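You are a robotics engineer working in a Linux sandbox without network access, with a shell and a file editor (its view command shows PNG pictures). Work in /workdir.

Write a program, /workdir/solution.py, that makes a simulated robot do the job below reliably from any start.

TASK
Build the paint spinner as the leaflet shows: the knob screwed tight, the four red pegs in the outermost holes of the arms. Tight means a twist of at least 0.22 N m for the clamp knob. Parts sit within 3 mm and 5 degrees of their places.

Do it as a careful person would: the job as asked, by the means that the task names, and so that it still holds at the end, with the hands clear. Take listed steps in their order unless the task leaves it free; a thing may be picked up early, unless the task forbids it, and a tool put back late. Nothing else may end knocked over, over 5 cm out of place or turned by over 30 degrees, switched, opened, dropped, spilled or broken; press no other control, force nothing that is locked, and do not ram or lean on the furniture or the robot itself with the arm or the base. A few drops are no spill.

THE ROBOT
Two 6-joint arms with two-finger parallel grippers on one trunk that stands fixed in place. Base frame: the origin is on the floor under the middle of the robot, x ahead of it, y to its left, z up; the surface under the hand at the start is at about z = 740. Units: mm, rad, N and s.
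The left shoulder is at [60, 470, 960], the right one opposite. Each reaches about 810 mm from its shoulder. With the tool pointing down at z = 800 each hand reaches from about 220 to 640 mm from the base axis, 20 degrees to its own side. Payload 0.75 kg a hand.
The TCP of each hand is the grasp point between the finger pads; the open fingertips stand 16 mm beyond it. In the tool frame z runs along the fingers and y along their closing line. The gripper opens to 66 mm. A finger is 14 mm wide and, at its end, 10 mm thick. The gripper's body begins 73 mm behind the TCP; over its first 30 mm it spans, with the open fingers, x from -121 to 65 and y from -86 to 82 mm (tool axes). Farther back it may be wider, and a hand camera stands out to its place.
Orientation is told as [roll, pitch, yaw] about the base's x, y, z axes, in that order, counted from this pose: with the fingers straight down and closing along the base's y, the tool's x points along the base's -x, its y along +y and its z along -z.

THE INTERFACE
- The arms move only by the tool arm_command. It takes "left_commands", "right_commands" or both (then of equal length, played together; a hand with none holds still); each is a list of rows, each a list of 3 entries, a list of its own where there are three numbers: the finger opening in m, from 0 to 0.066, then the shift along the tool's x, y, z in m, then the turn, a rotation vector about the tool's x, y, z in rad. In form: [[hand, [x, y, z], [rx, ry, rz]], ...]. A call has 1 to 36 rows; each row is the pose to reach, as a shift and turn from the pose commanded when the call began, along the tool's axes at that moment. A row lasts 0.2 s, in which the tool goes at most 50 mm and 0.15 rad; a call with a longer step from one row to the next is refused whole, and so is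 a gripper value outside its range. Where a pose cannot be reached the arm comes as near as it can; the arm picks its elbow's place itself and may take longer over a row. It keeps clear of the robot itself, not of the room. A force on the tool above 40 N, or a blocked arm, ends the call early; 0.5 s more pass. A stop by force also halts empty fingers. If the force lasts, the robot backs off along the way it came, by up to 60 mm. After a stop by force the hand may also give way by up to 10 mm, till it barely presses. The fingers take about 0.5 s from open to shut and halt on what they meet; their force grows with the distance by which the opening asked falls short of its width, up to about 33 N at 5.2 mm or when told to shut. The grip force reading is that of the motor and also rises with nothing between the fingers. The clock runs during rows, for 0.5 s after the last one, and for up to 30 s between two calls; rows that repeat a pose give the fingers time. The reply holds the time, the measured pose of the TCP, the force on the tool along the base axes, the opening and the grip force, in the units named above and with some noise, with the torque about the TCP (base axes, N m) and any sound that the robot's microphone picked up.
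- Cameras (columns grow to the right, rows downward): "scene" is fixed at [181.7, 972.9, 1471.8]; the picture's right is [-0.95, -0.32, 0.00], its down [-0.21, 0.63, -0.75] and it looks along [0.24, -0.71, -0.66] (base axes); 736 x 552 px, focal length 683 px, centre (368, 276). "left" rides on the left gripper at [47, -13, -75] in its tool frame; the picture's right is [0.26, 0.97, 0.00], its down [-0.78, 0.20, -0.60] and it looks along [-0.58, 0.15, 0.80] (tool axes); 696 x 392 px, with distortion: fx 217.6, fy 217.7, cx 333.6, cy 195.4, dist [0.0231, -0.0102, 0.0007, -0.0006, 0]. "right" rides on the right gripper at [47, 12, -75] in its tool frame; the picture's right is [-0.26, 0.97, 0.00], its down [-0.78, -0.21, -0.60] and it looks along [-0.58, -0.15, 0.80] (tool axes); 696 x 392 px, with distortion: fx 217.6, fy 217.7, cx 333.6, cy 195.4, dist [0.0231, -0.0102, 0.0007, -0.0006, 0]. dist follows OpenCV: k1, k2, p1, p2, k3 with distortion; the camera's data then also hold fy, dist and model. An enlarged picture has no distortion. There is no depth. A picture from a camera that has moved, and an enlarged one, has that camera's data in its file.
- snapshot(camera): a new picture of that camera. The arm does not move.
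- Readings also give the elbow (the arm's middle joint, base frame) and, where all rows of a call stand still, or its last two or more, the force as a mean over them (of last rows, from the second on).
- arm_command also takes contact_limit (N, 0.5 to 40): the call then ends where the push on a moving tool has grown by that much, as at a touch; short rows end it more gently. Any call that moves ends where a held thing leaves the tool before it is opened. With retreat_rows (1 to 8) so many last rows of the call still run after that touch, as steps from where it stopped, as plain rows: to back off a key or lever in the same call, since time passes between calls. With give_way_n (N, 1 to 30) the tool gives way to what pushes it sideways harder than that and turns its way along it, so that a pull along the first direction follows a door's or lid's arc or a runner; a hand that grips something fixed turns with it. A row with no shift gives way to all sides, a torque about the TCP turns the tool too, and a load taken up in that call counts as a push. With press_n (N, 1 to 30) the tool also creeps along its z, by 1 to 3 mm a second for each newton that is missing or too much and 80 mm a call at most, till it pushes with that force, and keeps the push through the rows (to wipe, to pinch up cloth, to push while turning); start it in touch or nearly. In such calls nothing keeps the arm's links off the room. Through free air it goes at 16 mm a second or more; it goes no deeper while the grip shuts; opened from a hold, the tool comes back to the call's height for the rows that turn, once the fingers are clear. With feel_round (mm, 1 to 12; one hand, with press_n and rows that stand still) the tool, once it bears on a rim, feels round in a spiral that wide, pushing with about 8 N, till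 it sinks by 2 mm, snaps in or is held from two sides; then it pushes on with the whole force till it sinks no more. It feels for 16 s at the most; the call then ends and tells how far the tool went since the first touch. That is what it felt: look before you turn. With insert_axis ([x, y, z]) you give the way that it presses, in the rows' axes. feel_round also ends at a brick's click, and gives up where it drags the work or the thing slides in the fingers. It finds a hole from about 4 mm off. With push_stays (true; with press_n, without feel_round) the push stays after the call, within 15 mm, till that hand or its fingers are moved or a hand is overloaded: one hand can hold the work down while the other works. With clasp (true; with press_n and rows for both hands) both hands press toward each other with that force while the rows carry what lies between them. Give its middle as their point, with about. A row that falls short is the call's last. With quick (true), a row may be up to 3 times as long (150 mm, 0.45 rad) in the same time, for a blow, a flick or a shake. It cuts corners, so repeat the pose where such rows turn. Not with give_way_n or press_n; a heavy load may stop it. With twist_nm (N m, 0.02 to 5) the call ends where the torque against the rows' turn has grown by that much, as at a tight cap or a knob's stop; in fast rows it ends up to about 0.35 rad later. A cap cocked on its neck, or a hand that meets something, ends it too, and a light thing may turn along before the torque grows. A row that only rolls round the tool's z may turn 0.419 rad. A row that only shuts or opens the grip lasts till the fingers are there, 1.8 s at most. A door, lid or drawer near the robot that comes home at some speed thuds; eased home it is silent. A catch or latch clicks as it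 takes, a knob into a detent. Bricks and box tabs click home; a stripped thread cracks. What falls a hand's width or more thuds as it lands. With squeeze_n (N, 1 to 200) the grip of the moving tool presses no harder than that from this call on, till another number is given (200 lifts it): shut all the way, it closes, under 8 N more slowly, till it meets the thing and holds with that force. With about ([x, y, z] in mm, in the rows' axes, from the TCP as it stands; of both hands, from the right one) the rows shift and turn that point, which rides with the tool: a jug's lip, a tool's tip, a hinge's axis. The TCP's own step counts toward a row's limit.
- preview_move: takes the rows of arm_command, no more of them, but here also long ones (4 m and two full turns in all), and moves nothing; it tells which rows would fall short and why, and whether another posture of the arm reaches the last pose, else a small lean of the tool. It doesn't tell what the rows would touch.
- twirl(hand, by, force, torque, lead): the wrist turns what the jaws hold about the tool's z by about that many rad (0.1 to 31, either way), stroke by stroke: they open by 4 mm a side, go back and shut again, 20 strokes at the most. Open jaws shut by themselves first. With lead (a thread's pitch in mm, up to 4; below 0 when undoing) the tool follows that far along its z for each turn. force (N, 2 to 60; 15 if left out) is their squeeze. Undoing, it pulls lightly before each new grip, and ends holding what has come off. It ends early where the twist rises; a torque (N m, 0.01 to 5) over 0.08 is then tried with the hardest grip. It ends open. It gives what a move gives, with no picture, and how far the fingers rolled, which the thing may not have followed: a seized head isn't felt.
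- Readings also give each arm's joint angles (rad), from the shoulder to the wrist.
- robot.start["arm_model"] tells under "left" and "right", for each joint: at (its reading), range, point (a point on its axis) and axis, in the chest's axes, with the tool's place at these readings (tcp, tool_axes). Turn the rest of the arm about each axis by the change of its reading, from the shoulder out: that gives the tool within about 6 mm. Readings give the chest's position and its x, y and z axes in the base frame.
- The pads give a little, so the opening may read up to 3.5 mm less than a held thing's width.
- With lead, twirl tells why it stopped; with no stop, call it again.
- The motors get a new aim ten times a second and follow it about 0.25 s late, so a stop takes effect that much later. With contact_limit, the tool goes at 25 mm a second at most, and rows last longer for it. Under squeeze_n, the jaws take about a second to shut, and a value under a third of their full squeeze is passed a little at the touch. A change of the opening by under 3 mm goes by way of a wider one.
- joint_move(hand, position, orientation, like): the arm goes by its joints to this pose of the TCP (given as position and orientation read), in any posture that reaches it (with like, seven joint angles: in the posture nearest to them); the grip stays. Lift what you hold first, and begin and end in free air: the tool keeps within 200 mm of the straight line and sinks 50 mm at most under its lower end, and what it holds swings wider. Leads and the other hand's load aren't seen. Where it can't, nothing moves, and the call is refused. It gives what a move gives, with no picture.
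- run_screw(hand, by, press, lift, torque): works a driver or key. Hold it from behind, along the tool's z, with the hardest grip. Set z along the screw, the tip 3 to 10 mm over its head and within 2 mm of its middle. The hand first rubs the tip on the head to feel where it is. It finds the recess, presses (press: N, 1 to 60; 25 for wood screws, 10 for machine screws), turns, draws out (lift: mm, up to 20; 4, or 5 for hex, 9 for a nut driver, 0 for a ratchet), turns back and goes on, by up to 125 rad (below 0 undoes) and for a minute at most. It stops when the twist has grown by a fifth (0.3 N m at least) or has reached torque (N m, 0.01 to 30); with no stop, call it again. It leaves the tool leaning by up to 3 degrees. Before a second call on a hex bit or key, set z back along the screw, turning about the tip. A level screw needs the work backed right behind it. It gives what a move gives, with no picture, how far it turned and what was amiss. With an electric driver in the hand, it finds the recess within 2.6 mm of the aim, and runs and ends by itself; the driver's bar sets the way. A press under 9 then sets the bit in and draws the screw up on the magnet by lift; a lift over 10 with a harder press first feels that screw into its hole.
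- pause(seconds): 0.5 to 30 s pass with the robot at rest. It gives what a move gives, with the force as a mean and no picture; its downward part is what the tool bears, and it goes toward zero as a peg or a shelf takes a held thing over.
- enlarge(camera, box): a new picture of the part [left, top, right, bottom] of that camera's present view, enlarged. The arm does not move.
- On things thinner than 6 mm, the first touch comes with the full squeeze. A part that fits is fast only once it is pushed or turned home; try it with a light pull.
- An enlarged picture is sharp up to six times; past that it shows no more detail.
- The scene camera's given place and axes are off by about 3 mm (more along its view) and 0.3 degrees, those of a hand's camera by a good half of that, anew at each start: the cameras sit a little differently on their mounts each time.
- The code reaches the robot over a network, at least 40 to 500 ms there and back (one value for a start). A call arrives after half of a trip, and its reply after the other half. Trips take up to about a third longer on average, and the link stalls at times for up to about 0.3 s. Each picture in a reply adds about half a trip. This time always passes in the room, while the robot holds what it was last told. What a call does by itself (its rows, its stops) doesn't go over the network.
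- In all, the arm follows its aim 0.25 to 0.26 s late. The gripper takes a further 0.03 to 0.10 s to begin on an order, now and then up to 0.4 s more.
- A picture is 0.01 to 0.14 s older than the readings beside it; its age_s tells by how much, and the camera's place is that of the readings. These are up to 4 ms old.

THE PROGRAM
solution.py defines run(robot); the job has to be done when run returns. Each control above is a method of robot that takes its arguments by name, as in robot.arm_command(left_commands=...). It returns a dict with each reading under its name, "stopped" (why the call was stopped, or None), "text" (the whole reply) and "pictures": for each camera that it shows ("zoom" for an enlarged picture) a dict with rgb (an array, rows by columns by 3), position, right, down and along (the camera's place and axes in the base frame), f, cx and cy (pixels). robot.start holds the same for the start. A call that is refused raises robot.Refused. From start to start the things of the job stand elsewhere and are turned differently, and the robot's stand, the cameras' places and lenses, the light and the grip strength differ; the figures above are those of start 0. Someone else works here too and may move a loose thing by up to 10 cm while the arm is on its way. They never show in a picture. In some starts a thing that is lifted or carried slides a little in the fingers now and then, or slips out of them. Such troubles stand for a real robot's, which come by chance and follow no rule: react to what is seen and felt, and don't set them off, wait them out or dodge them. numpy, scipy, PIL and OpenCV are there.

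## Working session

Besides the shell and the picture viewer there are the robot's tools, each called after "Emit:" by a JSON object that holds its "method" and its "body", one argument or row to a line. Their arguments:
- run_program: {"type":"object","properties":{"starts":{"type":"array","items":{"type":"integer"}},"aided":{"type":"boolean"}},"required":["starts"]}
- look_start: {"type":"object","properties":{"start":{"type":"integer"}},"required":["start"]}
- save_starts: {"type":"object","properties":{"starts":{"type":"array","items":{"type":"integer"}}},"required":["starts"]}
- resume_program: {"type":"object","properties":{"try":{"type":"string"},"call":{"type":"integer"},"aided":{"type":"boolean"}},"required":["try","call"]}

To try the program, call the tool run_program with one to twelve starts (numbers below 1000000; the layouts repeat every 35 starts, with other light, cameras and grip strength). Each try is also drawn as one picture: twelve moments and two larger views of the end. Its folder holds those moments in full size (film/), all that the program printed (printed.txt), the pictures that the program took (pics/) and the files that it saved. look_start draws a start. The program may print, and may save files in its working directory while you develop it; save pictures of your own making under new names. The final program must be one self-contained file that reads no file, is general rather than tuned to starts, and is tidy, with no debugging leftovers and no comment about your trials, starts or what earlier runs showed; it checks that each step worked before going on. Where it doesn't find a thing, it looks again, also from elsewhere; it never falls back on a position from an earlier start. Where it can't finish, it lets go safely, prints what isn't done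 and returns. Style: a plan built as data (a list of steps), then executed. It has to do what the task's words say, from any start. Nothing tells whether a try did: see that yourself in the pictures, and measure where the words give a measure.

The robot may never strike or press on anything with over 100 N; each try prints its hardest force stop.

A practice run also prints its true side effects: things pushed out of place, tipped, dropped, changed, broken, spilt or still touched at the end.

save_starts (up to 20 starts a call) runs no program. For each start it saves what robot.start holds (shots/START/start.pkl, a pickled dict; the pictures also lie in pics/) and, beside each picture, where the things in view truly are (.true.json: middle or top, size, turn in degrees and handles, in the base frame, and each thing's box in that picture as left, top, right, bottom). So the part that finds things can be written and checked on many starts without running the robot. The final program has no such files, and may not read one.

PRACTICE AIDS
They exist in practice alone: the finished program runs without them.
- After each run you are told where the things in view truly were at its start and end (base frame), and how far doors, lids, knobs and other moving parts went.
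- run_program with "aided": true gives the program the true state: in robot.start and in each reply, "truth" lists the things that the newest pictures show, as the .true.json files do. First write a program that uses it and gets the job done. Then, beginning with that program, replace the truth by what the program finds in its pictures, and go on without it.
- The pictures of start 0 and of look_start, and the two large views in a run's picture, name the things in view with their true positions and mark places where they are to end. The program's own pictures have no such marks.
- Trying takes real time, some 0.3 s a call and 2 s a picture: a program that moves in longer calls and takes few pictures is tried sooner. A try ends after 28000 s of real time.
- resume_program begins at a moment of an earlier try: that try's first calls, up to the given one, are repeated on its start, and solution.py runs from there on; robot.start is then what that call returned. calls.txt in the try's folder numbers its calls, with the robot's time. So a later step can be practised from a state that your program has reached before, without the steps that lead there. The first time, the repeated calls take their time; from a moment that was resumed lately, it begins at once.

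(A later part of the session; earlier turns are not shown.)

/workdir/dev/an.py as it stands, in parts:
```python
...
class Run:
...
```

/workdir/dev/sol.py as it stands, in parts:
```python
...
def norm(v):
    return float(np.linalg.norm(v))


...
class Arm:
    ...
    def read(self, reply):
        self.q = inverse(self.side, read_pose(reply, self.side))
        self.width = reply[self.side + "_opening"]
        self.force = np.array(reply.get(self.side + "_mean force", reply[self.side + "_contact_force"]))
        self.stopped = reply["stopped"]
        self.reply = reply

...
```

```bash
cd /workdir && cat src/l_hands.py
```

```text
# ---------------------------------------------------------------- taking and setting parts

STEADY = (4, 4, 1.5, 0.01, 0.01, 0.05)
ASKEW = (3, 3, 3, 0.06, 0.06, 0.1)
IN_FINGERS = (2, 1, 1.5, 0.006, 0.04, 0.006)
BY_THE_RIM = (2, 0.3, 2, 0.02, 0.03, 0.02)
ON_ITS_SEAT = (0.5, 0.5, 4, 0.02, 0.02, 0.1)
# Ways in which a part may have moved in the fingers: a swivel and a slide toward the tips.
SLIPS = [(0, 0), (0, 4), (0, -4), (0.2, 0), (-0.2, 0), (0, 8), (0, -8), (0.45, 0), (-0.45, 0)]


def first_of(measured, assumed):
    return assumed if measured is None else measured


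def sits(T, target):
    """Whether a part at T is in its place, as far as pictures tell."""
    off = inv(target) @ T
    return norm(off[:2, 3]) < 2.5 and abs(off[2, 3]) < 2.8 and angle(off[:3, 2], UP) < 0.08


def fresh_spot(misses, sight):
    """Where to try next, from the measured place of a seat; that is least sure along the line of sight."""
    grid = np.array(list(itertools.product(steps(-4, 4, 0.25), repeat=2)))

    def nearness(spots, to):
        return np.exp(-0.5 * ((spots - to) ** 2).sum(-1) / 0.8 ** 2)

    along, across = grid @ sight, grid @ (sight[::-1] * (1, -1))
    chance = np.exp(-0.5 * ((along / 1.6) ** 2 + (across / 0.9) ** 2))
    for miss in misses:
        chance *= 1 - 0.9 * nearness(grid, miss)
    return grid[(nearness(grid[:, None], grid) @ chance).argmax()]


class Hands(Bench):
    """Takes one part at a time, keeps track of it in the fingers and sets it down."""

    def review(self, arm, near):
        """Checks that the loose things round a point are still there; tells which have moved."""
        view, moved = self.snapshot(arm), []
        if self.held:
            view.screens = [(self.held.shape, view.tool @ self.in_hand)]
        for thing in self.but(self.held):
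            if thing.loose and norm(thing.at - near) < 150 + thing.shape.radius:
                shown, whole = (len(outline(v, thing.shape, thing.T, others)[0])
                                for v, others in ((view, self.screens(thing)), (view.unmasked(), ())))
                if shown > 0.5 * whole and fit([view], thing.shape, thing.T, STEADY, self.screens(thing), 5)[1] < 0.4:
                    reach = 120 + thing.shape.radius
                    area = (*(thing.at[:2] - reach), *(thing.at[:2] + reach))
                    merit, T = self.search(thing, [view], candidates([view], thing.name, area, 4))
                    if merit > SEEN and norm(T[:3, 3] - thing.at) > 6:
                        thing.T, moved = T, moved + [thing]
        return moved

    def take(self, thing, reach):
        """Looks at a part from close by and grips it."""
        arm, grip, tool = reach.grip.arm, reach.grip, reach.tool
        on_part = inv(reach.T) @ tool
        self.travel(arm, shifted(tool, 75 * UP))
        arm.fingers(grip.opening)
        if self.review(arm, thing.at):
            raise Trouble("something has been moved")
        views = []
        for height in (45, 20):
            arm.move(shifted(tool, height * UP), 15)
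            views.append(self.picture(arm, thing, apply(tool, PAD)))
            T, support = (self.fit_standing(thing, views, 8) if thing.at[2] < BOARD_Z + 10 else
                          fit(views, thing.shape, thing.T, ASKEW, self.screens(thing), 5))
            if support < SEEN:
                self.find(thing)
                raise Trouble(f"the {thing.name} was not where it had been")
            thing.T = T
            tool = turned_like(T, on_part, tool, symmetry(thing.name))
        tool[2, 3] += max(0.0, min(self.floor(thing) - thing.at[2], 3))
        arm.settle(shifted(tool, 6 * UP), 1.0, 4)
        arm.move(tool, 3, free=False)
        if arm.T[2, 3] - tool[2, 3] < -0.5 or norm(arm.T[:2, 3] - tool[:2, 3]) > 1.5:
            arm.move(tool, 3, free=False)
        arm.relax()
        width = arm.fingers(0)
        self.held, self.grip, thing.loose = thing, grip, True
        self.in_hand = inv(turned_like(thing.T, grip.on_part(), tool, symmetry(thing.name))) @ thing.T
        if not self.gripping():
            self.let_go()
            raise Trouble(f"the fingers closed to {width:.0f} mm on the {thing.name}")

    def floor(self, thing):
        """The height of the board or the table, whichever is nearer to a thing's bottom."""
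        return min(BOARD_Z, TABLE_Z, key=lambda z: abs(z - thing.at[2]))

    def gripping(self):
        width = HOLDS[self.held.name].width
        return max(width - 4.5, 1.2) < self.grip.arm.width < width + 3

    def lift(self, height=20):
        arm = self.grip.arm
        arm.move(shifted(arm.T, height * UP), 5, free=False)
        self.check_grip()

    def bring(self, goal):
        self.travel(self.grip.arm, goal)
        self.check_grip()

    def check_grip(self):
        if not self.gripping():
            raise Trouble(f"the {self.held.name} has slipped")

    def picture(self, arm, thing, point):
        """A closeup of a small thing, or of a big one round a point."""
        if thing.shape.radius < 30:
            return self.closeup(arm, thing.skin.mean(0), thing.shape.size / 2 + 22)
        return self.closeup(arm, point, 130 if thing.name == "bowl" else 70)

    def measure_held(self, view):
        """Finds how the held part sits in the fingers; it may have slid or swivelled between the pads."""
        thing, best = self.held, (None, 0.0)
        shape, spread, reach, turn = (SHAPES["collar"], BY_THE_RIM, 2, 0.15) if thing.name == "bowl" else (
            thing.shape, IN_FINGERS, 4, 0.0)
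        for swivel, slide in SLIPS:
            in_hand = pose(rot_y(swivel), PAD + (0, 0, slide)) @ pose(p=-PAD) @ self.in_hand
            thing.T = view.tool @ in_hand
            T, support = fit([view], shape, thing.T, spread, self.screens(thing), reach, turn, inv(in_hand) @ pose(p=PAD))
            best = (T, support) if support > best[1] + 0.05 else best
            if best[1] > 0.68:
                break
        if best[1] < SEEN or not self.gripping():
            raise Trouble(f"the {thing.name} is not seen in the fingers")
        thing.T, self.in_hand = best[0], inv(view.tool) @ best[0]
        view.screens = [(thing.shape, thing.T)]

    def lower(self, tool, free, push):
        """Lowers the hand in short steps to a pose and a little beyond, or till it bears on something.
        Above the height free nothing is in the way."""
        arm = self.grip.arm
        for height in steps(-push, arm.T[2, 3] - tool[2, 3], 3.0)[-2::-1]:
            arm.move(shifted(tool, height * UP), 3, free=height > free)
            if arm.T[2, 3] - tool[2, 3] - height > 2.5 and height < free:
                break

    def let_go(self):
        arm, thing = self.grip.arm, self.held
        thing.T, self.held = arm.T @ self.in_hand, None
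        arm.relax()
        arm.fingers(self.grip.opening)
        arm.move(shifted(arm.T, 45 * UP), 8, free=False)

    def stand(self, reach):
        """Stands the held part on the board."""
        arm, thing = self.grip.arm, self.held
        self.bring(shifted(reach.tool, 50 * UP))
        if self.review(arm, reach.T[:3, 3]):
            raise Trouble("something has been moved")
        arm.move(shifted(reach.tool, 15 * UP), 10)
        self.measure_held(self.held_picture())
        tool = turned_like(reach.T, inv(self.in_hand), reach.tool, symmetry(thing.name))
        arm.settle(shifted(tool, 6 * UP), 1.5, 2)
        self.lower(tool, 3, 3)
        self.let_go()
        T, support = self.fit_standing(thing, [self.picture(arm, thing, apply(tool, PAD))], 8)
        if support > SEEN:
            thing.T = T
        else:
            self.find(thing)

    def locate(self, seat, views, reach=5.0, turn=0.06):
        """Measures a seat by the part that carries it; gives its pose, or None if it is not seen.
        The spinner as a whole is taken to have shifted and turned as that part has."""
        parent, pivot = self.named(seat.on), pose(p=seat.at)
        spins = parent.name in ROTOR
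        spread = (4, 4, 1.2, 0.012, 0.012, 0.1) if spins else (4, 4, 0.7, 0.003, 0.003, 0.1)
        T, support = fit(views, SHAPES[seat.sight or seat.on], parent.T, spread, self.screens(parent), reach, turn * spins)
        if support < SEEN:
            return None
        axis, moved = pose(p=parent.at), np.r_[T[:2, 3] - parent.at[:2], 0]
        spin = axis @ pose(rot_z(rotvec(inv(parent.T) @ T)[2])) @ inv(axis)
        for thing in self.things:
            if thing.name in HOLDS and not thing.loose:
                thing.T = shifted(spin @ thing.T if thing.name in ROTOR else thing.T, moved)
        return T @ pivot

    def line_up(self, seat, tool, turn):
        """Brings the held part over its seat and measures both; gives the seat's pose and the tool's for it."""
        arm, thing, parent = self.grip.arm, self.held, self.named(seat.on)
        over, views, target = (seat.depth + 13) * UP, [], parent.T @ pose(p=seat.at)
        if thing.name == "bowl":
            self.bring(shifted(tool, over + 20 * UP))
        else:
            self.bring(shifted(tool, over) @ pose(p=(-15, 38 * arm.sign, -30)))
            views = [self.closeup(arm, target[:3, 3], 20 if seat.sight else 45)]
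            views[0].screens = [(thing.shape, arm.T @ self.in_hand)]
            target = self.locate(seat, views, 7, 0.8 if parent.name == "hub" else 0.15)
            if target is None:
                target = self.locate(seat, views, 7, 0.8)
            if target is None:
                raise Trouble(f"the {parent.name} is not seen")
        self.measure_held(self.held_picture())
        tool = turned_like(target @ turn, inv(self.in_hand), tool, symmetry(thing.name))
        arm.move(shifted(tool, over + 20 * UP), 12)
        for _ in range(3):
            arm.settle(shifted(tool, over), 1.5, 2, 6)
            view = self.held_picture()
            self.measure_held(view)
            target = first_of(self.locate(seat, views + [view], 2 if views else 6), target)
            before, tool = tool, turned_like(target @ turn, inv(self.in_hand), tool, symmetry(thing.name))
            if norm(tool[:3, 3] - before[:3, 3]) < 5:
                break
        return target, tool

    def work_in(self, seat, tool, misses):
        """Lowers the held part on its seat.  Where it bears short of it, it is lifted a little and tried
        close by: at a fresh spot if it has missed, round about if it has entered and catches on an edge."""
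        arm, caught = self.grip.arm, None
        sight = unit((apply(tool @ self.in_hand, (0, 0, 0)) - apply(tool, arm.mount[:3, 3]))[:2])
        for peck in range(9):
            if caught is None:
                aim = shifted(tool, np.r_[fresh_spot(misses, sight), 0])
                arm.settle(shifted(aim, (seat.depth + 3) * UP), 0.6, 4, 4)
            else:
                aim = shifted(tool, caught * (1, 1, 0) + 1.8 * rot_z(2.4 * peck)[:, 0])
                arm.move(shifted(aim, (caught[2] + 2.5) * UP), 3, free=False)
            self.lower(aim, seat.depth + 1, 1.5 if seat.part == "peg" else 3)
            off = arm.T[:3, 3] - tool[:3, 3]
            if off[2] < 2.8:
                break
            if off[2] > seat.depth - 3.5:
                misses.append(off[:2])
                caught = None
            elif caught is None or off[2] < caught[2] - 2:
                caught = off
        return off[:2]

    def seat(self, seat, reach):
        """Lines the held part up over its seat by sight, lowers it on and lets go."""
        arm, thing, tool, misses = self.grip.arm, self.held, reach.tool, []
        turn = pose((inv(self.named(seat.on).T) @ reach.T)[:3, :3])
        for _ in range(4):
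            target, tool = self.line_up(seat, tool, turn)
            spot = self.work_in(seat, tool, misses)
            view = self.held_picture()
            self.measure_held(view)
            target = self.recheck(seat, view, target)
            if sits(thing.T, target):
                break
            misses.append(spot)
            self.lift(tool[2, 3] + seat.depth + 10 - arm.T[2, 3])
        else:
            raise Trouble(f"the {thing.name} does not go on")
        self.let_go()
        self.check_seated(arm, thing, seat, target)

    def recheck(self, seat, view, target):
        """A seat's pose now; those on the rotor give way at a touch."""
        return first_of(self.locate(seat, [view], 3), target) if seat.on in ROTOR else target

    def held_picture(self):
        arm, thing = self.grip.arm, self.held
        return self.closeup(arm, apply(arm.T @ self.in_hand, 10 * UP), 50 if thing.shape.radius > 30 else 36)

    def check_seated(self, arm, thing, seat, target):
        """Looks whether a part that was let go sits in its place, and notes it as a part of the spinner."""
        parent = self.named(seat.on)
        view = self.closeup(arm, target[:3, 3] + 10 * UP, 130 if thing.name == "bowl" else 50)
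        target = self.recheck(seat, view, target)
        guess = turned_like(target, np.eye(4), thing.T, 0.0)
        T, support = fit([view], thing.shape, guess, ON_ITS_SEAT if thing.name != "bowl" else STEADY, self.screens(thing),
                         2, 0.8 if thing.name == "hub" else 0.0)
        if support < SEEN or not sits(T, target):
            raise Trouble(f"the {thing.name} is not in its place")
        thing.T, thing.loose = turned_like(parent.T @ pose(p=seat.at), np.eye(4), T, 0.0), False
```

```bash
cd /workdir && cat src/m_builder.py; cat dev/an.py dev/tr.sh dev/trace.py dev/rec.py
```

```text
# ---------------------------------------------------------------- the steps

TIGHT = 0.35
STROKE = 2.4


@dataclasses.dataclass(frozen=True)
class Seat:
    """A part's place: on which part and where in that one's axes, how far above it the two
    first meet, the ways it may be turned, and what is to be seen of that part if not all of it."""
    part: str
    on: str
    at: tuple
    depth: float
    yaws: tuple = (0.0,)
    sight: str = ""


class Builder(Hands):
    """The steps of the job.  One hand works on the spinner; the other passes it parts and holds the arms still."""

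    def __init__(self, robot):
        super().__init__(robot)
        self.worker, self.coming, self.filled = None, [], {}

    def carry(self, thing, pick, put):
        self.take(thing, pick)
        self.lift()
        self.stand(put)

    def put_aside(self, thing, keep_out, depth=0):
        """Moves a loose part out of the way, to where the working hand can take it later."""
        onward = {grip: cost for grip, cost in any_grip(thing.name, [self.worker]).items() if cost < 0.3}
        _, pick, put = stopover(thing, onward, self.arms, self.but(thing), [] if thing.name == "bowl" else self.coming,
                                keep_out, HANDOVER * (1, self.worker.sign))
        if not pick.grip or pick.blockers and depth > 1:
            raise Trouble(f"the {thing.name} cannot be put aside")
        if pick.blockers:
            self.clear_for(pick, keep_out, depth + 1)
            self.put_aside(thing, keep_out, depth + 1)
        else:
            self.carry(thing, pick, put)

    def clear_for(self, pick, keep_out=(), depth=0):
        for thing in pick.blockers:
            self.put_aside(thing, [*keep_out, hand_points(pick.grip.arm, pick.tool, pick.grip.opening)], depth)

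    def make_room(self):
        """Has the foot stand where both hands reach it, with room round it for the bowl."""
        foot = self.named("foot")
        self.worker = min(self.arms, key=lambda arm: norm(SHOULDER[arm.side] - self.named("bowl").at))
        site, blockers = choose_site(foot, self.worker, self.but(foot))
        self.coming = [Thing("bowl", shifted(site, 22 * UP))]
        fixed = [thing for thing in self.things if not thing.loose] + self.coming
        blockers += [thing for thing in self.but(foot, self.named("bowl"), *blockers)
                     if thing.loose and plan_gap(site[:3, 3], thing.skin) < 260
                     and cheapest(thing.T, any_grip(thing.name, self.arms), fixed, True).cost > 2.5]
        for thing in sorted(blockers, key=lambda thing: -thing.shape.size):
            self.put_aside(thing, [np.vstack([foot.skin, apply(site, foot.shape.skin)])])
        if norm(site[:2, 3] - foot.at[:2]) > 1:
            self.slide(foot, site[:3, 3])
        else:
            self.find(foot)
        if norm(site[:2, 3] - foot.at[:2]) > 15:
            raise Trouble("the foot is not where it should be")
        foot.T, foot.loose = upright(*foot.at[:2], BOARD_Z), False

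    def slide(self, foot, site):
        """Draws the foot over the board by its boss."""
        way = np.r_[site[:2] - foot.at[:2], 0]
        pick = cheapest(foot.T, any_grip("foot", self.arms), self.but(foot), way=way)
        if not pick.grip:
            raise Trouble("the foot is out of reach")
        self.clear_for(pick, [np.vstack([foot.skin, foot.skin + way])])
        self.take(foot, pick)
        arm = pick.grip.arm
        aim = goal = shifted(arm.T, np.r_[site[:2] - foot.at[:2], 0])
        for _ in range(4):
            arm.move(aim, 8, free=False)
            short = np.r_[goal[:2, 3] - arm.T[:2, 3], 0]
            if norm(short) < 6:
                break
            aim = shifted(aim, short * min(1.0, 30 / norm(short)))
        self.let_go()
        foot.T, support = self.fit_standing(foot, [self.picture(arm, foot, foot.at)], 12)
        if support < SEEN:
            self.find(foot)

    def fit_part(self, seat):
        """Brings a part to its seat, by way of a free spot on the board if no one grip serves at both ends."""
        for _ in range(5):
            parent = self.named(seat.on)
            parts = [thing for thing in self.things if thing.name == seat.part and thing.loose]
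            parts = [self.filled[seat]] if seat in self.filled else parts
            goals = [parent.T @ upright(*seat.at, yaw) for yaw in seat.yaws]
            ends = seatings(seat.part, goals, self.arms, self.but(parent, *parts))
            if not ends:
                raise Trouble(f"no hand reaches the place of the {seat.part}")
            offers = {grip: end.cost for grip, end in ends.items()}
            pick, thing = min(((cheapest(part.T, offers, self.but(part), True), part) for part in parts),
                              key=lambda option: (option[0].cost, norm(option[1].at - parent.at)))
            cost, first, stop = np.inf, None, None
            if pick.cost > min(offers.values()) + MOVE_COST:
                cost, first, stop = stopover(thing, offers, self.arms, self.but(thing))
            if cost + MOVE_COST < pick.cost:
                pick = first
            if not pick.grip:
                raise Trouble(f"the {seat.part} is out of reach")
            if pick.blockers:
                self.clear_for(pick)
            elif pick is first:
                self.carry(thing, pick, stop)
            else:
                self.filled[seat] = thing
                self.take(thing, pick)
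                self.lift()
                self.seat(seat, ends[pick.grip])
                self.coming = []
                return
        raise Trouble(f"the {seat.part} could not be brought to its place")

    def look_at_rotor(self):
        """Measures how the crossed arms stand; they turn freely."""
        arm, hub = self.worker, self.named("hub")
        self.travel(arm, self.over_knob(0.0, 135))
        arm.fingers(WIDE_OPEN)
        if self.locate(KNOB_HOME, [self.closeup(arm, hub.at + 40 * UP, 115)], turn=0.8) is None:
            raise Trouble("the arms are not seen")

    def over_knob(self, roll, height):
        """The working hand straight over the hub, its wrist rolled by this much."""
        at = self.named("hub").at
        return tool_pose(at + height * UP, heading(at - SHOULDER[self.worker.side]) - roll)

    def brake_pose(self):
        """Where the other hand, astride the bowl's wall, stands in the way of the arms."""
        arm, bowl, options = self.worker.partner, self.named("bowl"), []
        home = heading(SHOULDER[arm.side] - bowl.at)
        for turn, way in itertools.product(np.arange(-0.6, 0.61, 0.075), (-1, 1)):
            tip = apply(bowl.T, 48 * UP) + 84 * rot_z(home + turn)[:, 0]
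            T = tool_pose(tip, home + turn + np.pi, 0.67) @ pose(rot_z(way * np.pi / 2)) @ pose(p=(-2.5, -way * 33, -16))
            points = hand_points(arm, T, WIDE_OPEN)
            room = min(self.named(name).gap(points) for name in ("blue arm", "orange arm"))
            options.append((arm.strain(T) + turn ** 2 + (8 / max(room, 0.1)) ** 2 + (way == arm.sign), T, rot_z(home + turn)[:, 0]))
        cost, T, out = min(options, key=lambda option: option[0])
        if cost > 12:
            raise Trouble("the other hand cannot reach the arms")
        return T, out

    def roll(self, by, step, sink=0.0, **options):
        """Rolls the working hand about its own axis; gives how far it went."""
        arm, count = self.worker, int(abs(by) / step) + 1
        before = arm.q[5]
        arm.send([[arm.opening / 1000, [0, 0, sink * s / 1000], [0, 0, by * s]] for s in np.arange(1, count + 1) / count], **options)
        return arm.q[5] - before

    def tighten(self):
        """Screws the knob home in strokes while the other hand stops the arms, then pulls it tight."""
        arm, helper, knob, hub = self.worker, self.worker.partner, self.named("knob"), self.named("hub")
        self.look_at_rotor()
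        brake, out = self.brake_pose()
        first = float(np.clip(wrap(heading(hub.at - SHOULDER[arm.side]) - heading(-out)), -0.9, 0.9)) - STROKE / 2
        arm.move(self.over_knob(first, 110))
        self.locate(KNOB_HOME, [self.closeup(arm, knob.at, 60)])
        centre = self.over_knob(first, 66)
        arm.fingers(46)
        arm.settle(centre, speed=6)
        helper.fingers(WIDE_OPEN)
        self.travel(helper, shifted(brake, 90 * UP + 150 * out), alone=False)
        helper.move(shifted(brake, 90 * UP + 30 * out), 15)
        helper.settle(shifted(brake, 40 * UP), tries=2)
        helper.settle(brake, 1.0, 3, 5)
        helper.relax()
        try:
            self.screw(centre, brake)
        finally:
            arm.fingers(50, squeeze_n=200)
            arm.move(shifted(arm.T, 60 * UP), 10, free=False)
            helper.move(shifted(brake, 60 * UP), 8, free=False)
            helper.move(shifted(brake, 90 * UP + 150 * out), 15)
        knob.T = self.named(KNOB_HOME.on).T @ pose(p=KNOB_HOME.at)
        self.look_at_rotor()
        arm.move(self.over_knob(0.0, 95), 15)
        self.check_seated(arm, knob, KNOB_HOME, knob.T)

    def screw(self, centre, brake):
        arm, helper = self.worker, self.worker.partner
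        first = arm.joints(centre)[5]

        def regrip(squeeze):
            arm.fingers(46)
            self.roll(first - arm.q[5], 0.4)
            if norm(arm.T[:3, 3] - centre[:3, 3]) > 1.0:
                arm.settle(centre, tries=3)
                arm.relax()
            if abs(helper.T[2, 3] - brake[2, 3]) > 2:
                helper.aim([inverse(helper.side, shifted(helper.command, 0.5 * (brake[2, 3] - helper.T[2, 3]) * UP))] * 2)
            arm.fingers(0, squeeze_n=squeeze)
            if abs(arm.width - 33) > 4:
                raise Trouble("the knob is not between the fingers")

        short = 0
        for stroke in range(26):
            regrip(15)
            sink = 3.0 if stroke < 2 else 0.0
            short = short + 1 if self.roll(STROKE, 0.25, sink, twist_nm=0.2) < 1.0 else 0
            if short == 2:
                break
        else:
            raise Trouble("the knob does not come home")
        firm = 0
        for _ in range(6):
            regrip(200)
            self.roll(1.0, 0.03, twist_nm=TIGHT)
            firm = firm + 1 if "torque" in (arm.stopped or "") else 0
            if firm == 2:
                return
        raise Trouble("the knob does not get tight")

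    def withdraw(self):
        for arm in self.arms:
            self.park(arm)

    def recover(self):
        """After trouble: frees the hands, so that the step can be tried again."""
        if not self.held:
            return
        thing, arm = self.held, self.grip.arm
        if arm.fingers(0) < 1.2:
            thing.T, self.held = arm.T @ self.in_hand, None
            arm.move(shifted(arm.T, 30 * UP), 10)
            self.find(thing)
            return
        if arm.T[2, 3] > (thing.T @ inv(self.in_hand))[2, 3] + 30 or thing.at[2] > BOARD_Z + 10:
            arm.move(shifted(arm.T, 40 * UP), 5, free=False)
            _, _, put = stopover(thing, any_grip(thing.name, self.arms), self.arms, self.but(thing), held=self.grip)
            tool = put.tool
            self.travel(arm, shifted(tool, 50 * UP), sag=30)
        else:
            tool = turned_like(thing.T, inv(self.in_hand), arm.T, 0.0)
        self.lower(tool, 40, 3)
        self.let_go()
        self.find(thing)

    def give_up(self):
        """Leaves the bench safe: nothing in the fingers and the hands away."""
        for action in (self.recover, self.withdraw):
            with contextlib.suppress(Trouble, self.robot.Refused):
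                action()


KNOB_HOME = Seat("knob", "orange arm", (0, 0, 12), 0)
PLAN = [
    ("find the parts", Builder.survey),
    ("stand the foot within reach", Builder.make_room),
    ("put the bowl on the foot", Builder.fit_part, Seat("bowl", "foot", (0, 0, 22), 14)),
    ("put the bearing on the spindle", Builder.fit_part, Seat("bearing", "foot", (0, 0, 36), 26, sight="spindle")),
    ("put the hub on the bearing", Builder.fit_part, Seat("hub", "foot", (0, 0, 40), 22, sight="spindle")),
    ("lay the blue arm on the hub", Builder.fit_part, Seat("blue arm", "hub", (0, 0, 30), 23, (0, np.pi / 2))),
    ("lay the orange arm across it", Builder.fit_part, Seat("orange arm", "blue arm", (0, 0, 0), 17, (np.pi / 2,))),
    ("set the knob on the stud", Builder.fit_part, Seat("knob", "orange arm", (0, 0, 19), 4)),
    ("screw the knob tight", Builder.tighten),
    *[(f"put a peg in an outermost hole of the {arm}", Builder.fit_part, Seat("peg", arm, (x, 0, 1), 11))
      for arm in ("blue arm", "orange arm") for x in (-92, 92)],
    ("take the hands away", Builder.withdraw),
]


def run(robot):
    builder = Builder(robot)
    for number, (title, action, *details) in enumerate(PLAN):
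        for attempt in range(4):
            try:
                builder.recover()
                action(builder, *details)
                break
            except (Trouble, robot.Refused) as trouble:
                print(f"{title}: {trouble}")
        else:
            builder.give_up()
            print("not done:", "; ".join(step[0] for step in PLAN[number:]))
            return
import sys;sys.path.insert(0,'/workdir/dev')
from sol import *
import pickle,os,time,glob
from tfit import draw,sheet
np.set_printoptions(precision=1,suppress=True,linewidth=200)
class R:pass
exec(open('/workdir/dev/rec.py').read())
class Run:
    def __init__(s,name):
        s.dir=d=glob.glob(f'/workdir/runs/{name}')[0];s.L=list(_read(d+'/log.pkl'));s.F=pickle.load(open(d+'/fits.pkl','rb')) if os.path.exists(d+'/fits.pkl') else []
        r=R();r.start=_unpack(s.L[0][2]);s.B=Builder(r);s.A={a.side:a for a in s.B.arms}
        if not os.path.exists(d+'/calib.pkl'):
            V=[s.view(i) for i in range(1,38) if s.L[i][0]=='snapshot'][:16];calibrate(s.B.arms,V);pickle.dump([(a.offsets,a.flex,a.mount) for a in s.B.arms],open(d+'/calib.pkl','wb'))
        for a,c in zip(s.B.arms,pickle.load(open(d+'/calib.pkl','rb'))): a.offsets,a.flex,a.mount=c
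    def at(s,i):
        j=max(k for k in range(i+1) if 'left_position' in s.L[k][2])
        for a in s.A.values(): a.read(s.L[j][2])
    def view(s,i):
        s.at(i);n,k,r=s.L[i];return View(list(_unpack(r)['pictures'].values())[0],s.A[k['camera']])
    def truth(s,i,name,at):
        t=[t for t in s.L[i][2].get('truth',[]) if name.split()[0] in t['name'] and ('holder' in t['name'])==(name=='holder') and ('board' in t['name'])==(name=='board')]
        return min(t,key=lambda t:norm(np.array(t['centre'])-at)) if t else None
    def fits(s,a,b,names=None,least=0):
        for n,name,g,T,q,v in s.F:
            if a<=n<=b and name in KINDS and (not names or name in names) and q>=least:
                c=apply(T,(0,0,SHAPES[name].skin[:,2].max()/2));t=s.truth(n,name,c)
                print(n,name,'%.2f'%q,'d',T[:3,3]-g[:3,3],'tilt %.1f'%np.degrees(angle(T[:3,2],UP)),*(['err',c-t['centre'],'t',t['tilt']] if t else []),len(v))
    def pic(s,i,name=None,k=-1,which=3,size=(696,392)):
        f=[x for x in s.F if x[0]==i and (name is None or x[1]==name)];f=[f[k]] if name else list({x[1]:x for x in sorted(f,key=lambda x:x[4])}.values())
        im=draw(s.view(i),[(SHAPES[x[1]],x[which],()) for x in f],size);cv2.putText(im,str(i),(4,16),0,.55,(0,255,255),2);return im
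#!/bin/bash
# tr.sh RUN a b : trace lines with call numbers a..b, repeated fits folded
awk -v a=$2 -v b=$3 '$1>=a && $1<=b' /workdir/runs/$1/trace.txt | cut -c1-170 | awk '{k=$1" "$4; if($3=="fit"){ if(k==p) next; p=k}; $2=""; print}' | sed 's/\[ /[/g'


# ---- dev tracing
np.set_printoptions(precision=1,suppress=True,linewidth=200)
_T0=_time.time();_depth=[0];_R=[None];_FITS=[]
def _show(x):
    if isinstance(x,Thing): return '%s%s'%(x.name,x.at.round())
    if isinstance(x,Reach): return '%s%d/%.2f(%.1f)@%s'%(x.grip.arm.side[0],x.grip.along,x.grip.lean,x.cost,x.T[:2,3].round()) if x.grip else 'NONE'
    if isinstance(x,Seat): return x.part+str(x.at)
    if isinstance(x,(float,np.floating)): return '%.2f'%x
    if isinstance(x,(bool,np.bool_,int)): return str(x)
    return ''
_OUT=[]
def _log(*a):
    if not _OUT: _OUT.append(open('trace.txt','w'))
    print('%4d %4.0f'%(_R[0].n,_R[0].t),' '*_depth[0],*a,file=_OUT[0],flush=True)
def _wrap(cls,name,after=None):
    f=getattr(cls,name)
    def g(self,*a,**k):
        if not after: _log(name,*[s for s in map(_show,a) if s])
        _depth[0]+=1
        try: r=f(self,*a,**k)
        except Trouble as e:
            if not getattr(e,'told',0): e.told=1;_log('TROUBLE',e)
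            raise
        finally: _depth[0]-=1
        if after: _log(name,after(self,r,*a))
        return r
    setattr(cls,name,g)
def _truth(name,at):
    name=name.replace('spindle','foot').replace('collar','bowl');t=[t for t in (_R[0].truth or []) if name.split()[0] in t['name'] and ('holder' in t['name'])==(name=='holder')]
    if not t: return None
    return min(t,key=lambda t:norm(np.array(t['centre'][:2])-at[:2]))
def _err(name,T):
    t=_truth(name,T[:3,3])
    if not t or name in('board','leaflet'): return ''
    c=apply(T,(0,0,SHAPES[name.replace('collar','bowl')].skin[:,2].max()/2))
    return 'err%s t%.0f'%(c-t['centre'],t['tilt'])
_fit=fit
def fit(views,shape,guess,*a,**k):
    T,s=_fit(views,shape,guess,*a,**k);name=([n for n in SHAPES if SHAPES[n] is shape] or ['?'])[0]
    _FITS.append((_R[0].n,name,guess,T,s,[getattr(v,'n',0) for v in views]))
    if _VERB[0] and name!='?': _log('  fit',name,'%.2f'%s,'d',T[:3,3]-guess[:3,3],'tilt %.1f'%np.degrees(angle(T[:3,2],UP)),_err(name,T))
    return T,s
_VERB=[0];_vinit=View.__init__
def _vi(self,*a): _vinit(self,*a);self.n=_R[0].n
View.__init__=_vi
for _n in('find','take','stand','seat','put_aside','slide','fit_part','tighten','make_room','look_at_rotor','check_seated','screw','line_up'): _wrap(Builder,_n)
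def _surveyed(s,r):
    _VERB[0]=1;_pk.dump([(a.offsets,a.flex,a.mount) for a in s.arms],open('calib.pkl','wb'))
    return 'cpu %.0f '%_time.process_time()+' '.join(map(_show,s.things))
_wrap(Builder,'survey',_surveyed)
_sits=sits
def sits(T,target):
    r=_sits(T,target);_log('sits',r,(inv(target)@T)[:3,3],'tilt %.1f'%np.degrees(angle(T[:3,2],target[:3,2])));return r
_wrap(Builder,'lower',lambda s,r,tool,*a:'off %s F %s w %.1f'%(s.grip.arm.T[:3,3]-tool[:3,3],s.grip.arm.force,s.grip.arm.width))
_wrap(Builder,'roll',lambda s,r,by,*a:'%.2f of %.2f M %s z %.1f %s'%(r,by,s.worker.reply[s.worker.side+'_moment'][2],s.worker.T[2,3],(s.worker.stopped or '')[:20]))
PLAN=[(t,getattr(Builder,f.__name__),*a) for t,f,*a in PLAN]
_run=run
def run(robot):
    _R[0]=robot=Recorder(robot)
    try: _run(robot)
    except Exception: print(_tb.format_exc()[-900:]);_log(_tb.format_exc())
    finally: _log('END cpu %.0f real %.0f rss %d'%(_time.process_time(),_time.time()-_T0,__import__('resource').getrusage(0).ru_maxrss/1000));robot.save();_pk.dump(_FITS,open('fits.pkl','wb'))


# ---- dev recorder; REPLAY=(folder, n) repeats the first n replies of that try (use with resume_program call=n)
import pickle as _pk, traceback as _tb, time as _time, os as _os
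REPLAY=None
def _pack(r): return dict(r,pictures={c:dict(p,rgb=cv2.imencode('.png',p['rgb'],[cv2.IMWRITE_PNG_COMPRESSION,1])[1]) for c,p in (r.get('pictures') or {}).items()})
def _unpack(r): return dict(r,pictures={c:dict(p,rgb=cv2.imdecode(p['rgb'],1) if p['rgb'].ndim<3 else p['rgb']) for c,p in (r.get('pictures') or {}).items()})
def _read(path):
    f=open(path,'rb')
    while True:
        try: x=_pk.load(f)
        except EOFError: return
        yield from (x if isinstance(x,list) else [x])
class Recorder:
    def __init__(s,robot):
        s.r=robot;s.Refused=robot.Refused;s.warned=False;s.start=robot.start;s.upto=0;s.t=0
        if REPLAY: s.old=_read(f'/workdir/runs/{REPLAY[0]}/log.pkl');s.upto=REPLAY[1];s.start=_unpack(next(s.old)[2])
        s.f=open('log.pkl','wb');_pk.dump(('start',{},_pack(s.start)),s.f);s.n=0;s.truth=s.start.get('truth')
    def __getattr__(s,name):
        def call(**kw):
            if s.n<s.upto:
                n,k,r=next(s.old);r=_unpack(r)
                if (n!=name or sorted(k)!=sorted(kw)) and not s.warned: s.warned=True;print('REPLAY MISMATCH at',s.n+1,n,name)
                for key in kw:
                    if key.endswith('_commands') and key in k: kw[key][:]=k[key]
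                kw=k
            else: r=getattr(s.r,name)(**kw)
            s.n+=1;_pk.dump((name,kw,_pack(r)),s.f);s.t=r.get('time_s',s.t)
            if r.get('truth'): s.truth=r['truth']
            return r
        return call
    def save(s): s.f.close()
```

```bash
cd /workdir && cat > dev/pegs.py <<'E'
from an import *
for name in sys.argv[1:]:
    r=Run(name);print('==',name)
    tr=open(r.dir+'/trace.txt').read().splitlines()
    a=min([int(l.split()[0]) for l in tr if 'fit_part peg' in l] or [10**6])
    last={}
    for i in range(a,len(r.L)):
        t=r.L[i][2].get('truth')
        if not t or r.L[i][0] not in('snapshot','enlarge'): continue
        hub=[x for x in t if 'hub' in x['name']]
        for x in t:
            if 'peg' in x['name'] and 'holder' not in x['name'] or 'blue' in x['name']:
                k=x.get('id',x['name']);c=np.array(x['centre'])
                if k not in last or norm(c-last[k][0])>1.0 or abs(x['tilt']-last[k][1])>2 or ('blue' in k and abs(x['turn']-last[k][2])>2):
                    if c[2]<860 and (k not in last or c[2]>815 or last[k][0][2]>815 and last[k][0][2]<860): print(i,k,c,'tilt',x['tilt'],'turn',x.get('turn'))
                    last[k]=(c,x['tilt'],x.get('turn'))
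E
cd dev; python3 - <<'E'
from an import *
r=Run('028_start6')
print(len(r.L))
t=[x for x in r.L if x[2].get('truth')][-1][2]['truth']
for x in t[:12]: print(x)
E
grep -n "peg" ../runs/028_start6/trace.txt | grep -v " fit " | tail -30 | cut -c1-150
```

```text
729
{'name': 'spinner foot', 'centre': [402.0, 219.0, 777.0], 'size': [130.0, 130.0, 62.0], 'yaw': -25.0, 'tilt': 0, 'foot_top_z': [746.0, 808.0]}
{'name': 'splash bowl', 'centre': [403.0, 219.0, 810.0], 'size': [250.0, 250.0, 84.0], 'yaw': -113.0, 'tilt': 0, 'foot_top_z': [768.0, 852.0]}
{'name': 'ball bearing', 'centre': [402.0, 219.0, 787.0], 'size': [32.0, 32.0, 10.0], 'yaw': 74.0, 'tilt': 0, 'foot_top_z': [782.0, 792.0]}
{'name': 'spinner hub', 'centre': [402.0, 219.0, 812.0], 'size': [48.0, 48.0, 53.0], 'yaw': 78.0, 'tilt': 0, 'foot_top_z': [786.0, 839.0]}
{'name': 'blue spinner arm', 'centre': [402.0, 219.0, 822.0], 'size': [210.0, 20.0, 12.0], 'yaw': -101.0, 'tilt': 0, 'foot_top_z': [816.0, 828.0]}
{'name': 'orange spinner arm', 'centre': [402.0, 219.0, 822.0], 'size': [210.0, 20.0, 12.0], 'yaw': -12.0, 'tilt': 0, 'foot_top_z': [816.0, 828.0]}
{'name': 'carrier peg', 'centre': [312.0, 238.0, 837.0], 'size': [16.0, 16.0, 40.0], 'yaw': -1.0, 'tilt': 0, 'foot_top_z': [817.0, 857.0]}
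{'name': 'carrier peg', 'centre': [499.0, 200.0, 843.0], 'size': [16.0, 16.0, 40.0], 'yaw': -112.0, 'tilt': 23, 'foot_top_z': [820.0, 865.0]}
{'name': 'carrier peg', 'centre': [385.0, 129.0, 837.0], 'size': [16.0, 16.0, 40.0], 'yaw': 114.0, 'tilt': 0, 'foot_top_z': [817.0, 857.0]}
{'name': 'carrier peg', 'centre': [476.0, 256.0, 780.0], 'size': [16.0, 16.0, 40.0], 'yaw': 160.0, 'tilt': 90, 'foot_top_z': [771.0, 789.0]}
{'name': 'clamp knob', 'centre': [402.0, 219.0, 837.0], 'size': [34.0, 34.0, 18.0], 'yaw': -119.0, 'tilt': 0, 'foot_top_z': [828.0, 846.0]}
{'name': 'teal t-shirt', 'centre': [350.0, -645.0, 762.0], 'corners': [[240.0, -663.0, 755.0], [354.0, -740.0, 757.0], [456.0, -614.0, 750.0], [294.0, -529.0, 745.0]], 'top_z': 805.0}
2:  39  115  survey cpu 69 board[497. 195. 746.] holder[601. -96. 747.] foot[533. 224. 748.] bowl[558. 486. 747.] blue arm[467. -96. 746.] orange arm[
4:  39  115   put_aside peg[385. 176. 745.]
5:  39  115    take peg[385. 176. 745.] l0/-0.00(0.0)@[385. 176.]
232: 587 1124  fit_part peg(-92, 0, 1)
233: 587 1124   take peg[377. 409. 745.] l0/-0.00(0.0)@[377. 409.]
237: 601 1148   seat peg(-92, 0, 1) l0/-0.00(0.0)@[491. 194.]
238: 601 1148    line_up peg(-92, 0, 1)
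247: 620 1181    check_seated peg[491. 192. 816.] peg(-92, 0, 1)
251: 621 1181  fit_part peg(92, 0, 1)
252: 621 1181   take peg[420.   2. 745.] l0/0.15(0.1)@[420.   2.]
257: 634 1202   seat peg(92, 0, 1) l0/0.15(0.1)@[313. 245.]
258: 634 1202    line_up peg(92, 0, 1)
267: 654 1237    check_seated peg[313. 247. 815.] peg(92, 0, 1)
271: 655 1237  fit_part peg(-92, 0, 1)
272: 655 1237   take peg[603. 108. 746.] l0/0.30(0.9)@[603. 108.]
276: 670 1262   seat peg(-92, 0, 1) l0/0.30(0.6)@[421. 310.]
277: 670 1262    line_up peg(-92, 0, 1)
286: 691 1300    check_seated peg[420. 312. 816.] peg(-92, 0, 1)
290: 692 1300  fit_part peg(92, 0, 1)
291: 692 1300   take peg[523.  72. 745.] l0/-0.15(1.4)@[523.  72.]
295: 705 1321   seat peg(92, 0, 1) l0/-0.15(0.3)@[384. 130.]
296: 705 1321    line_up peg(92, 0, 1)
306: 726 1356    check_seated peg[382. 128. 816.] peg(92, 0, 1)
```

```bash
cd /workdir && cat > dev/pegs.py <<'E'
from an import *
for name in sys.argv[1:]:
    r=Run(name);print('==',name)
    tr=open(r.dir+'/trace.txt').read().splitlines()
    a=min([int(l.split()[0]) for l in tr if 'fit_part peg' in l] or [10**6])
    ev={int(l.split()[0]):l.split()[2] for l in tr if l.split()[2] in('line_up','check_seated','take','TROUBLE') }
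    last=None
    for i in range(a,len(r.L)):
        t=r.L[i][2].get('truth')
        if t and r.L[i][0] in('snapshot','enlarge'):
            foot=[x for x in t if 'foot' in x['name']];blue=[x for x in t if 'blue' in x['name']]
            if foot and blue:
                c=np.array(foot[0]['centre'][:2])
                s=' '.join('(r%.0f z%.0f t%d)'%(norm(np.array(x['centre'][:2])-c),x['centre'][2],x['tilt']) for x in t if x['name']=='carrier peg' and norm(np.array(x['centre'][:2])-c)<125 and x['centre'][2]>770)
                s='yaw %d tilt %d '%(blue[0]['yaw'],blue[0]['tilt'])+s
                if s!=last: print(i,ev.get(i-1,'')[:5],s)
                last=s
E
cd dev; python3 pegs.py 028_start6 028_start5 028_start7
```

```text
== 028_start6
587 check yaw -106 tilt 0 
603  yaw -106 tilt 0 (r115 z889 t1)
607  yaw -106 tilt 0 (r93 z861 t0)
617  yaw -106 tilt 2 (r93 z835 t1)
621 check yaw -105 tilt 0 (r93 z837 t0)
636  yaw -105 tilt 0 (r93 z893 t1) (r93 z837 t0)
640  yaw -105 tilt 0 (r93 z861 t0) (r93 z837 t0)
651  yaw -105 tilt 2 (r92 z835 t1) (r91 z840 t2)
655 check yaw -101 tilt 0 (r92 z837 t0) (r92 z837 t0)
673  yaw -101 tilt 0 (r92 z837 t0) (r92 z837 t0) (r104 z899 t1)
677  yaw -101 tilt 0 (r92 z837 t0) (r92 z837 t0) (r94 z860 t2)
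688  yaw -101 tilt 1 (r92 z837 t1) (r92 z837 t1) (r93 z836 t0)
692 check yaw -101 tilt 0 (r92 z837 t0) (r92 z837 t0) (r93 z837 t0)
707  yaw -101 tilt 0 (r92 z837 t0) (r92 z837 t0) (r70 z889 t0) (r93 z837 t0)
711  yaw -101 tilt 0 (r92 z837 t0) (r92 z837 t0) (r90 z861 t1) (r93 z837 t0)
723  yaw -102 tilt 2 (r96 z843 t20) (r93 z837 t2) (r92 z835 t1) (r83 z780 t90)
727 check yaw -101 tilt 0 (r92 z837 t0) (r99 z843 t23) (r92 z837 t0) (r83 z780 t90)
== 028_start5
567 check yaw -99 tilt 0 
584  yaw -99 tilt 0 (r87 z890 t1)
585  yaw -99 tilt 0 (r87 z891 t1)
589  yaw -99 tilt 0 (r92 z860 t1)
600  yaw -99 tilt 1 (r91 z836 t1)
604 check yaw -99 tilt 0 (r92 z837 t0)
650  yaw -99 tilt 0 (r107 z894 t1) (r92 z837 t0)
651  yaw -99 tilt 0 (r107 z893 t1) (r92 z837 t0)
654  yaw -99 tilt 0 (r94 z860 t0) (r92 z837 t0)
665  yaw -99 tilt 0 (r93 z836 t0) (r92 z838 t0)
669 check yaw -99 tilt 0 (r92 z837 t0) (r91 z837 t0)
714  yaw -99 tilt 0 (r87 z890 t1) (r92 z837 t0) (r91 z837 t0)
719  yaw -99 tilt 0 (r97 z865 t1) (r92 z837 t0) (r91 z837 t0)
730  yaw -99 tilt 6 (r97 z839 t1) (r92 z838 t6) (r92 z839 t6)
733  yaw -98 tilt 0 (r91 z887 t1) (r92 z837 t0) (r92 z837 t0)
738  yaw -98 tilt 0 (r97 z862 t1) (r92 z837 t0) (r92 z837 t0)
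753  yaw -99 tilt 6 (r95 z840 t1) (r92 z837 t6) (r92 z839 t6)
756  yaw -99 tilt 0 (r89 z885 t0) (r92 z837 t0) (r92 z837 t0)
757  yaw -99 tilt 0 (r89 z875 t1) (r92 z837 t0) (r92 z837 t0)
761  yaw -99 tilt 0 (r95 z860 t1) (r92 z837 t0) (r92 z837 t0)
779  yaw -98 tilt 8 (r100 z837 t1) (r93 z837 t8) (r91 z840 t8)
782  yaw -98 tilt 0 (r91 z886 t1) (r92 z837 t0) (r92 z837 t0)
783  yaw -98 tilt 0 (r91 z887 t1) (r92 z837 t0) (r92 z837 t0)
787  yaw -98 tilt 0 (r97 z864 t1) (r92 z837 t0) (r92 z837 t0)
805  yaw -96 tilt 6 (r99 z839 t1) (r92 z837 t6) (r92 z839 t6)
834  yaw -96 tilt 0 (r92 z837 t0) (r92 z837 t0)
862  yaw -96 tilt 0 (r89 z863 t2) (r92 z837 t0) (r92 z837 t0)
863  yaw -96 tilt 0 (r89 z864 t2) (r92 z837 t0) (r92 z837 t0)
867  yaw -96 tilt 0 (r94 z864 t0) (r92 z837 t0) (r92 z837 t0)
881  yaw -97 tilt 3 (r94 z833 t1) (r92 z837 t3) (r93 z838 t3)
885 check yaw -97 tilt 0 (r93 z837 t0) (r92 z837 t0) (r94 z843 t24)
901  yaw -97 tilt 0 (r93 z837 t0) (r92 z837 t0) (r94 z843 t25)
913  yaw -97 tilt 0 (r93 z837 t0) (r92 z837 t0) (r95 z843 t25)
932  yaw -97 tilt 0 (r93 z837 t0) (r92 z837 t0) (r95 z843 t25) (r83 z889 t1)
933  yaw -97 tilt 0 (r93 z837 t0) (r92 z837 t0) (r95 z843 t25) (r83 z888 t1)
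937  yaw -97 tilt 0 (r93 z837 t0) (r92 z837 t0) (r95 z843 t25) (r90 z859 t0)
946  yaw -98 tilt 2 (r91 z841 t2) (r92 z837 t2) (r94 z843 t25) (r92 z835 t1)
950 check yaw -104 tilt 0 (r105 z780 t90) (r105 z821 t145) (r104 z780 t90) (r95 z842 t29)
953  yaw -104 tilt 0 (r105 z780 t90) (r103 z780 t90) (r104 z780 t90) (r95 z842 t29)
== 028_start7
497 check yaw 67 tilt 0 
512  yaw 67 tilt 0 (r113 z893 t0)
516  yaw 67 tilt 0 (r92 z861 t0)
527  yaw 67 tilt 1 (r93 z836 t0)
531 check yaw 67 tilt 0 (r92 z837 t0)
549  yaw 67 tilt 0 (r100 z892 t1) (r92 z837 t0)
553  yaw 67 tilt 0 (r92 z862 t0) (r92 z837 t0)
564  yaw 68 tilt 7 (r93 z838 t7) (r86 z849 t7)
568 check yaw 67 tilt 0 (r92 z837 t0) (r92 z837 t0)
614  yaw 67 tilt 0 (r92 z837 t0) (r92 z837 t0) (r113 z892 t1)
618  yaw 67 tilt 0 (r92 z837 t0) (r92 z837 t0) (r93 z859 t3)
626  yaw 68 tilt 2 (r92 z837 t2) (r92 z837 t2) (r93 z835 t2)
630 check yaw 66 tilt 0 (r92 z837 t0) (r87 z842 t27) (r73 z836 t90)
```

```bash
cd /workdir && dev/tr.sh 028_start5 700 806 | cut -c1-140; dev/tr.sh 028_start6 704 728 | cut -c1-140
```

```text
700  fit peg 0.78 d [0.5 -0.8 -1.7] tilt 1.3 err[-4.4 -0.3 -1.4] t0
702  fit peg 0.91 d [-0.1 -0.2 -0.1] tilt 0.4 err[-4.7 0.1 -0.1] t0
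704  fit peg 0.87 d [0.1 -0.2 -0.1] tilt 0.4 err[-4.6 -0.1 -0.1] t0
712  seat peg(-92, 0, 1) l0/0.30(0.4)@[491. 51.]
712  line_up peg(-92, 0, 1)
714  fit orange arm 1.00 d [5.3 -6.4 1.3] tilt 0.9 err[0.3 -4.5 1.3] t0
715  fit peg 0.89 d [0.4 3.4 -0.8] tilt 0.8 err[0.5 -3.4 3.1] t1
719  fit peg 0.90 d [-0. -0.2 -0.2] tilt 1.2 err[-5.2 1.6 0.7] t1
719  fit orange arm 0.76 d [0.1 0.5 0.9] tilt 1.4 err[0.2 -4. 0.9] t0
729  lower off [-0. -0.9 1.7] F [-1.1 -0.7 5. ] w 14.9
730  fit peg 0.89 d [-0.2 -0.2 -0.2] tilt 1.2 err[-5.6 1. 0.6] t1
730  fit orange arm 1.00 d [-5.8 3.6 -3.3] tilt 2.0 err[-5.4 3.3 -4.3] t6
730  sits False [-4.6 -6.8 9.3] tilt 3.0
731  line_up peg(-92, 0, 1)
733  fit orange arm 1.00 d [5. -3.9 1.5] tilt 1.2 err[-0.6 -4.2 1.5] t0
734  fit peg 0.87 d [0. 0.3 0.3] tilt 1.0 err[-0.5 -2.4 3. ] t1
738  fit peg 0.91 d [-0.2 -0.3 -2.4] tilt 1.6 err[-5.8 1.2 1. ] t1
738  fit orange arm 0.74 d [-0. 0.4 1.1] tilt 1.0 err[-0.6 -3.8 1.1] t0
748  lower off [1.1 -0.7 2.8] F [2.7 -1.8 3.4] w 14.9
752  lower off [0.7 -0.3 2.4] F [-2.5 1.3 3.7] w 14.9
753  fit peg 0.93 d [-0.1 -0.2 -0.3] tilt 1.0 err[-5.1 0.8 1. ] t1
753  fit orange arm 1.00 d [-4.9 3.4 -2.8] tilt 1.8 err[-5.4 2.3 -3.8] t6
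753  sits False [-2.8 -6.9 9.9] tilt 2.7
754  line_up peg(-92, 0, 1)
756  fit orange arm 1.00 d [5.1 -3.9 0.7] tilt 0.9 err[-0.4 -4.3 0.7] t0
757  fit peg 0.91 d [0. 0.3 0.3] tilt 0.5 err[-0.5 -3.1 2.9] t1
761  fit peg 0.92 d [-0. -0.2 -0.1] tilt 0.9 err[-5.2 1.1 1.1] t1
761  fit orange arm 0.71 d [-0.1 0.1 0.2] tilt 0.9 err[-0.5 -4.2 0.2] t0
768  lower off [0.6 -0.3 9.3] F [1. -1. 3.] w 14.9
778  lower off [1.1 -1.3 0.1] F [8.5 -7.7 11.7] w 14.9
779  fit peg 0.91 d [0.1 -1.7 -0.5] tilt 3.0 err[-4.7 0.4 0. ] t1
779  fit orange arm 0.95 d [-6.4 3.5 -3.4] tilt 1.2 err[-6.8 3.1 -5.4] t8
779  sits False [-8.6 -6.3 5.6] tilt 4.1
780  line_up peg(-92, 0, 1)
782  fit orange arm 1.00 d [6.5 -3.5 1.6] tilt 1.3 err[-0.4 -4.1 1.6] t0
783  fit peg 0.92 d [-0. 1.8 0.7] tilt 0.8 err[-0.7 -3. 2.3] t1
787  fit peg 0.93 d [-0.1 0.2 0.8] tilt 2.4 err[-5.3 1.9 2.3] t1
787  fit orange arm 0.73 d [0.1 0.5 1.1] tilt 1.1 err[-0.3 -3.7 1.1] t0
796  lower off [0.4 -0.8 3.9] F [1.4 -0.6 4.3] w 14.9
800  lower off [1.5 -0.5 3. ] F [4. -1. 6.3] w 14.9
804  lower off [1. -1.4 2.2] F [10. -8.7 2.9] w 14.9
805  fit peg 0.74 d [-0.2 0.1 0.7] tilt 2.8 err[-5.1 2.8 2.6] t1
805  fit orange arm 1.00 d [-5.1 3.2 -3.1] tilt 1.9 err[-5.3 3.2 -4.1] t6
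805  sits False [-5.3 -4.8 11.1] tilt 4.7
806  TROUBLE the peg does not go on
705  seat peg(92, 0, 1) l0/-0.15(0.3)@[384. 130.]
705  line_up peg(92, 0, 1)
707  fit orange arm 1.00 d [-0.2 0.1 -0. ] tilt 0.7 err[-0.7 0.5 -0. ] t0
708  fit peg 0.87 d [-0.7 -0.7 -0.6] tilt 0.6 err[-1.1 1.2 0.1] t0
711  fit peg 0.87 d [-0. -0.2 0.4] tilt 1.1 err[-0.8 0.5 0.4] t1
711  fit orange arm 0.99 d [0.3 -0.2 -0.3] tilt 1.5 err[-0.4 0.4 -0.3] t0
717  lower off [-0.1 -2.6 4. ] F [0.1 -4.5 5.4] w 14.4
722  lower off [-0.1 -0.4 -0.8] F [1. -1.2 3.5] w 14.4
723  fit peg 0.69 d [-0.3 -0.6 -0.5] tilt 2.0 err[-1.1 0.5 0.3] t1
723  fit orange arm 0.95 d [-0.6 -0.7 0.8] tilt 2.2 err[-0.9 1.5 0.8] t2
723  sits True [0.9 0. 1.1] tilt 4.1
726  check_seated peg[382. 128. 816.] peg(92, 0, 1)
727  fit orange arm 0.98 d [0.1 0.2 0. ] tilt 0.5 err[-0.7 0.8 0. ] t0
727  fit peg 0.98 d [-0.1 0.1 1.6] tilt 0.6 err[-0.9 0.4 0.9] t0
727  sits True [-0.1 -0.1 1.6] tilt 0.7
728  END cpu 143 real 2794 rss 286
```

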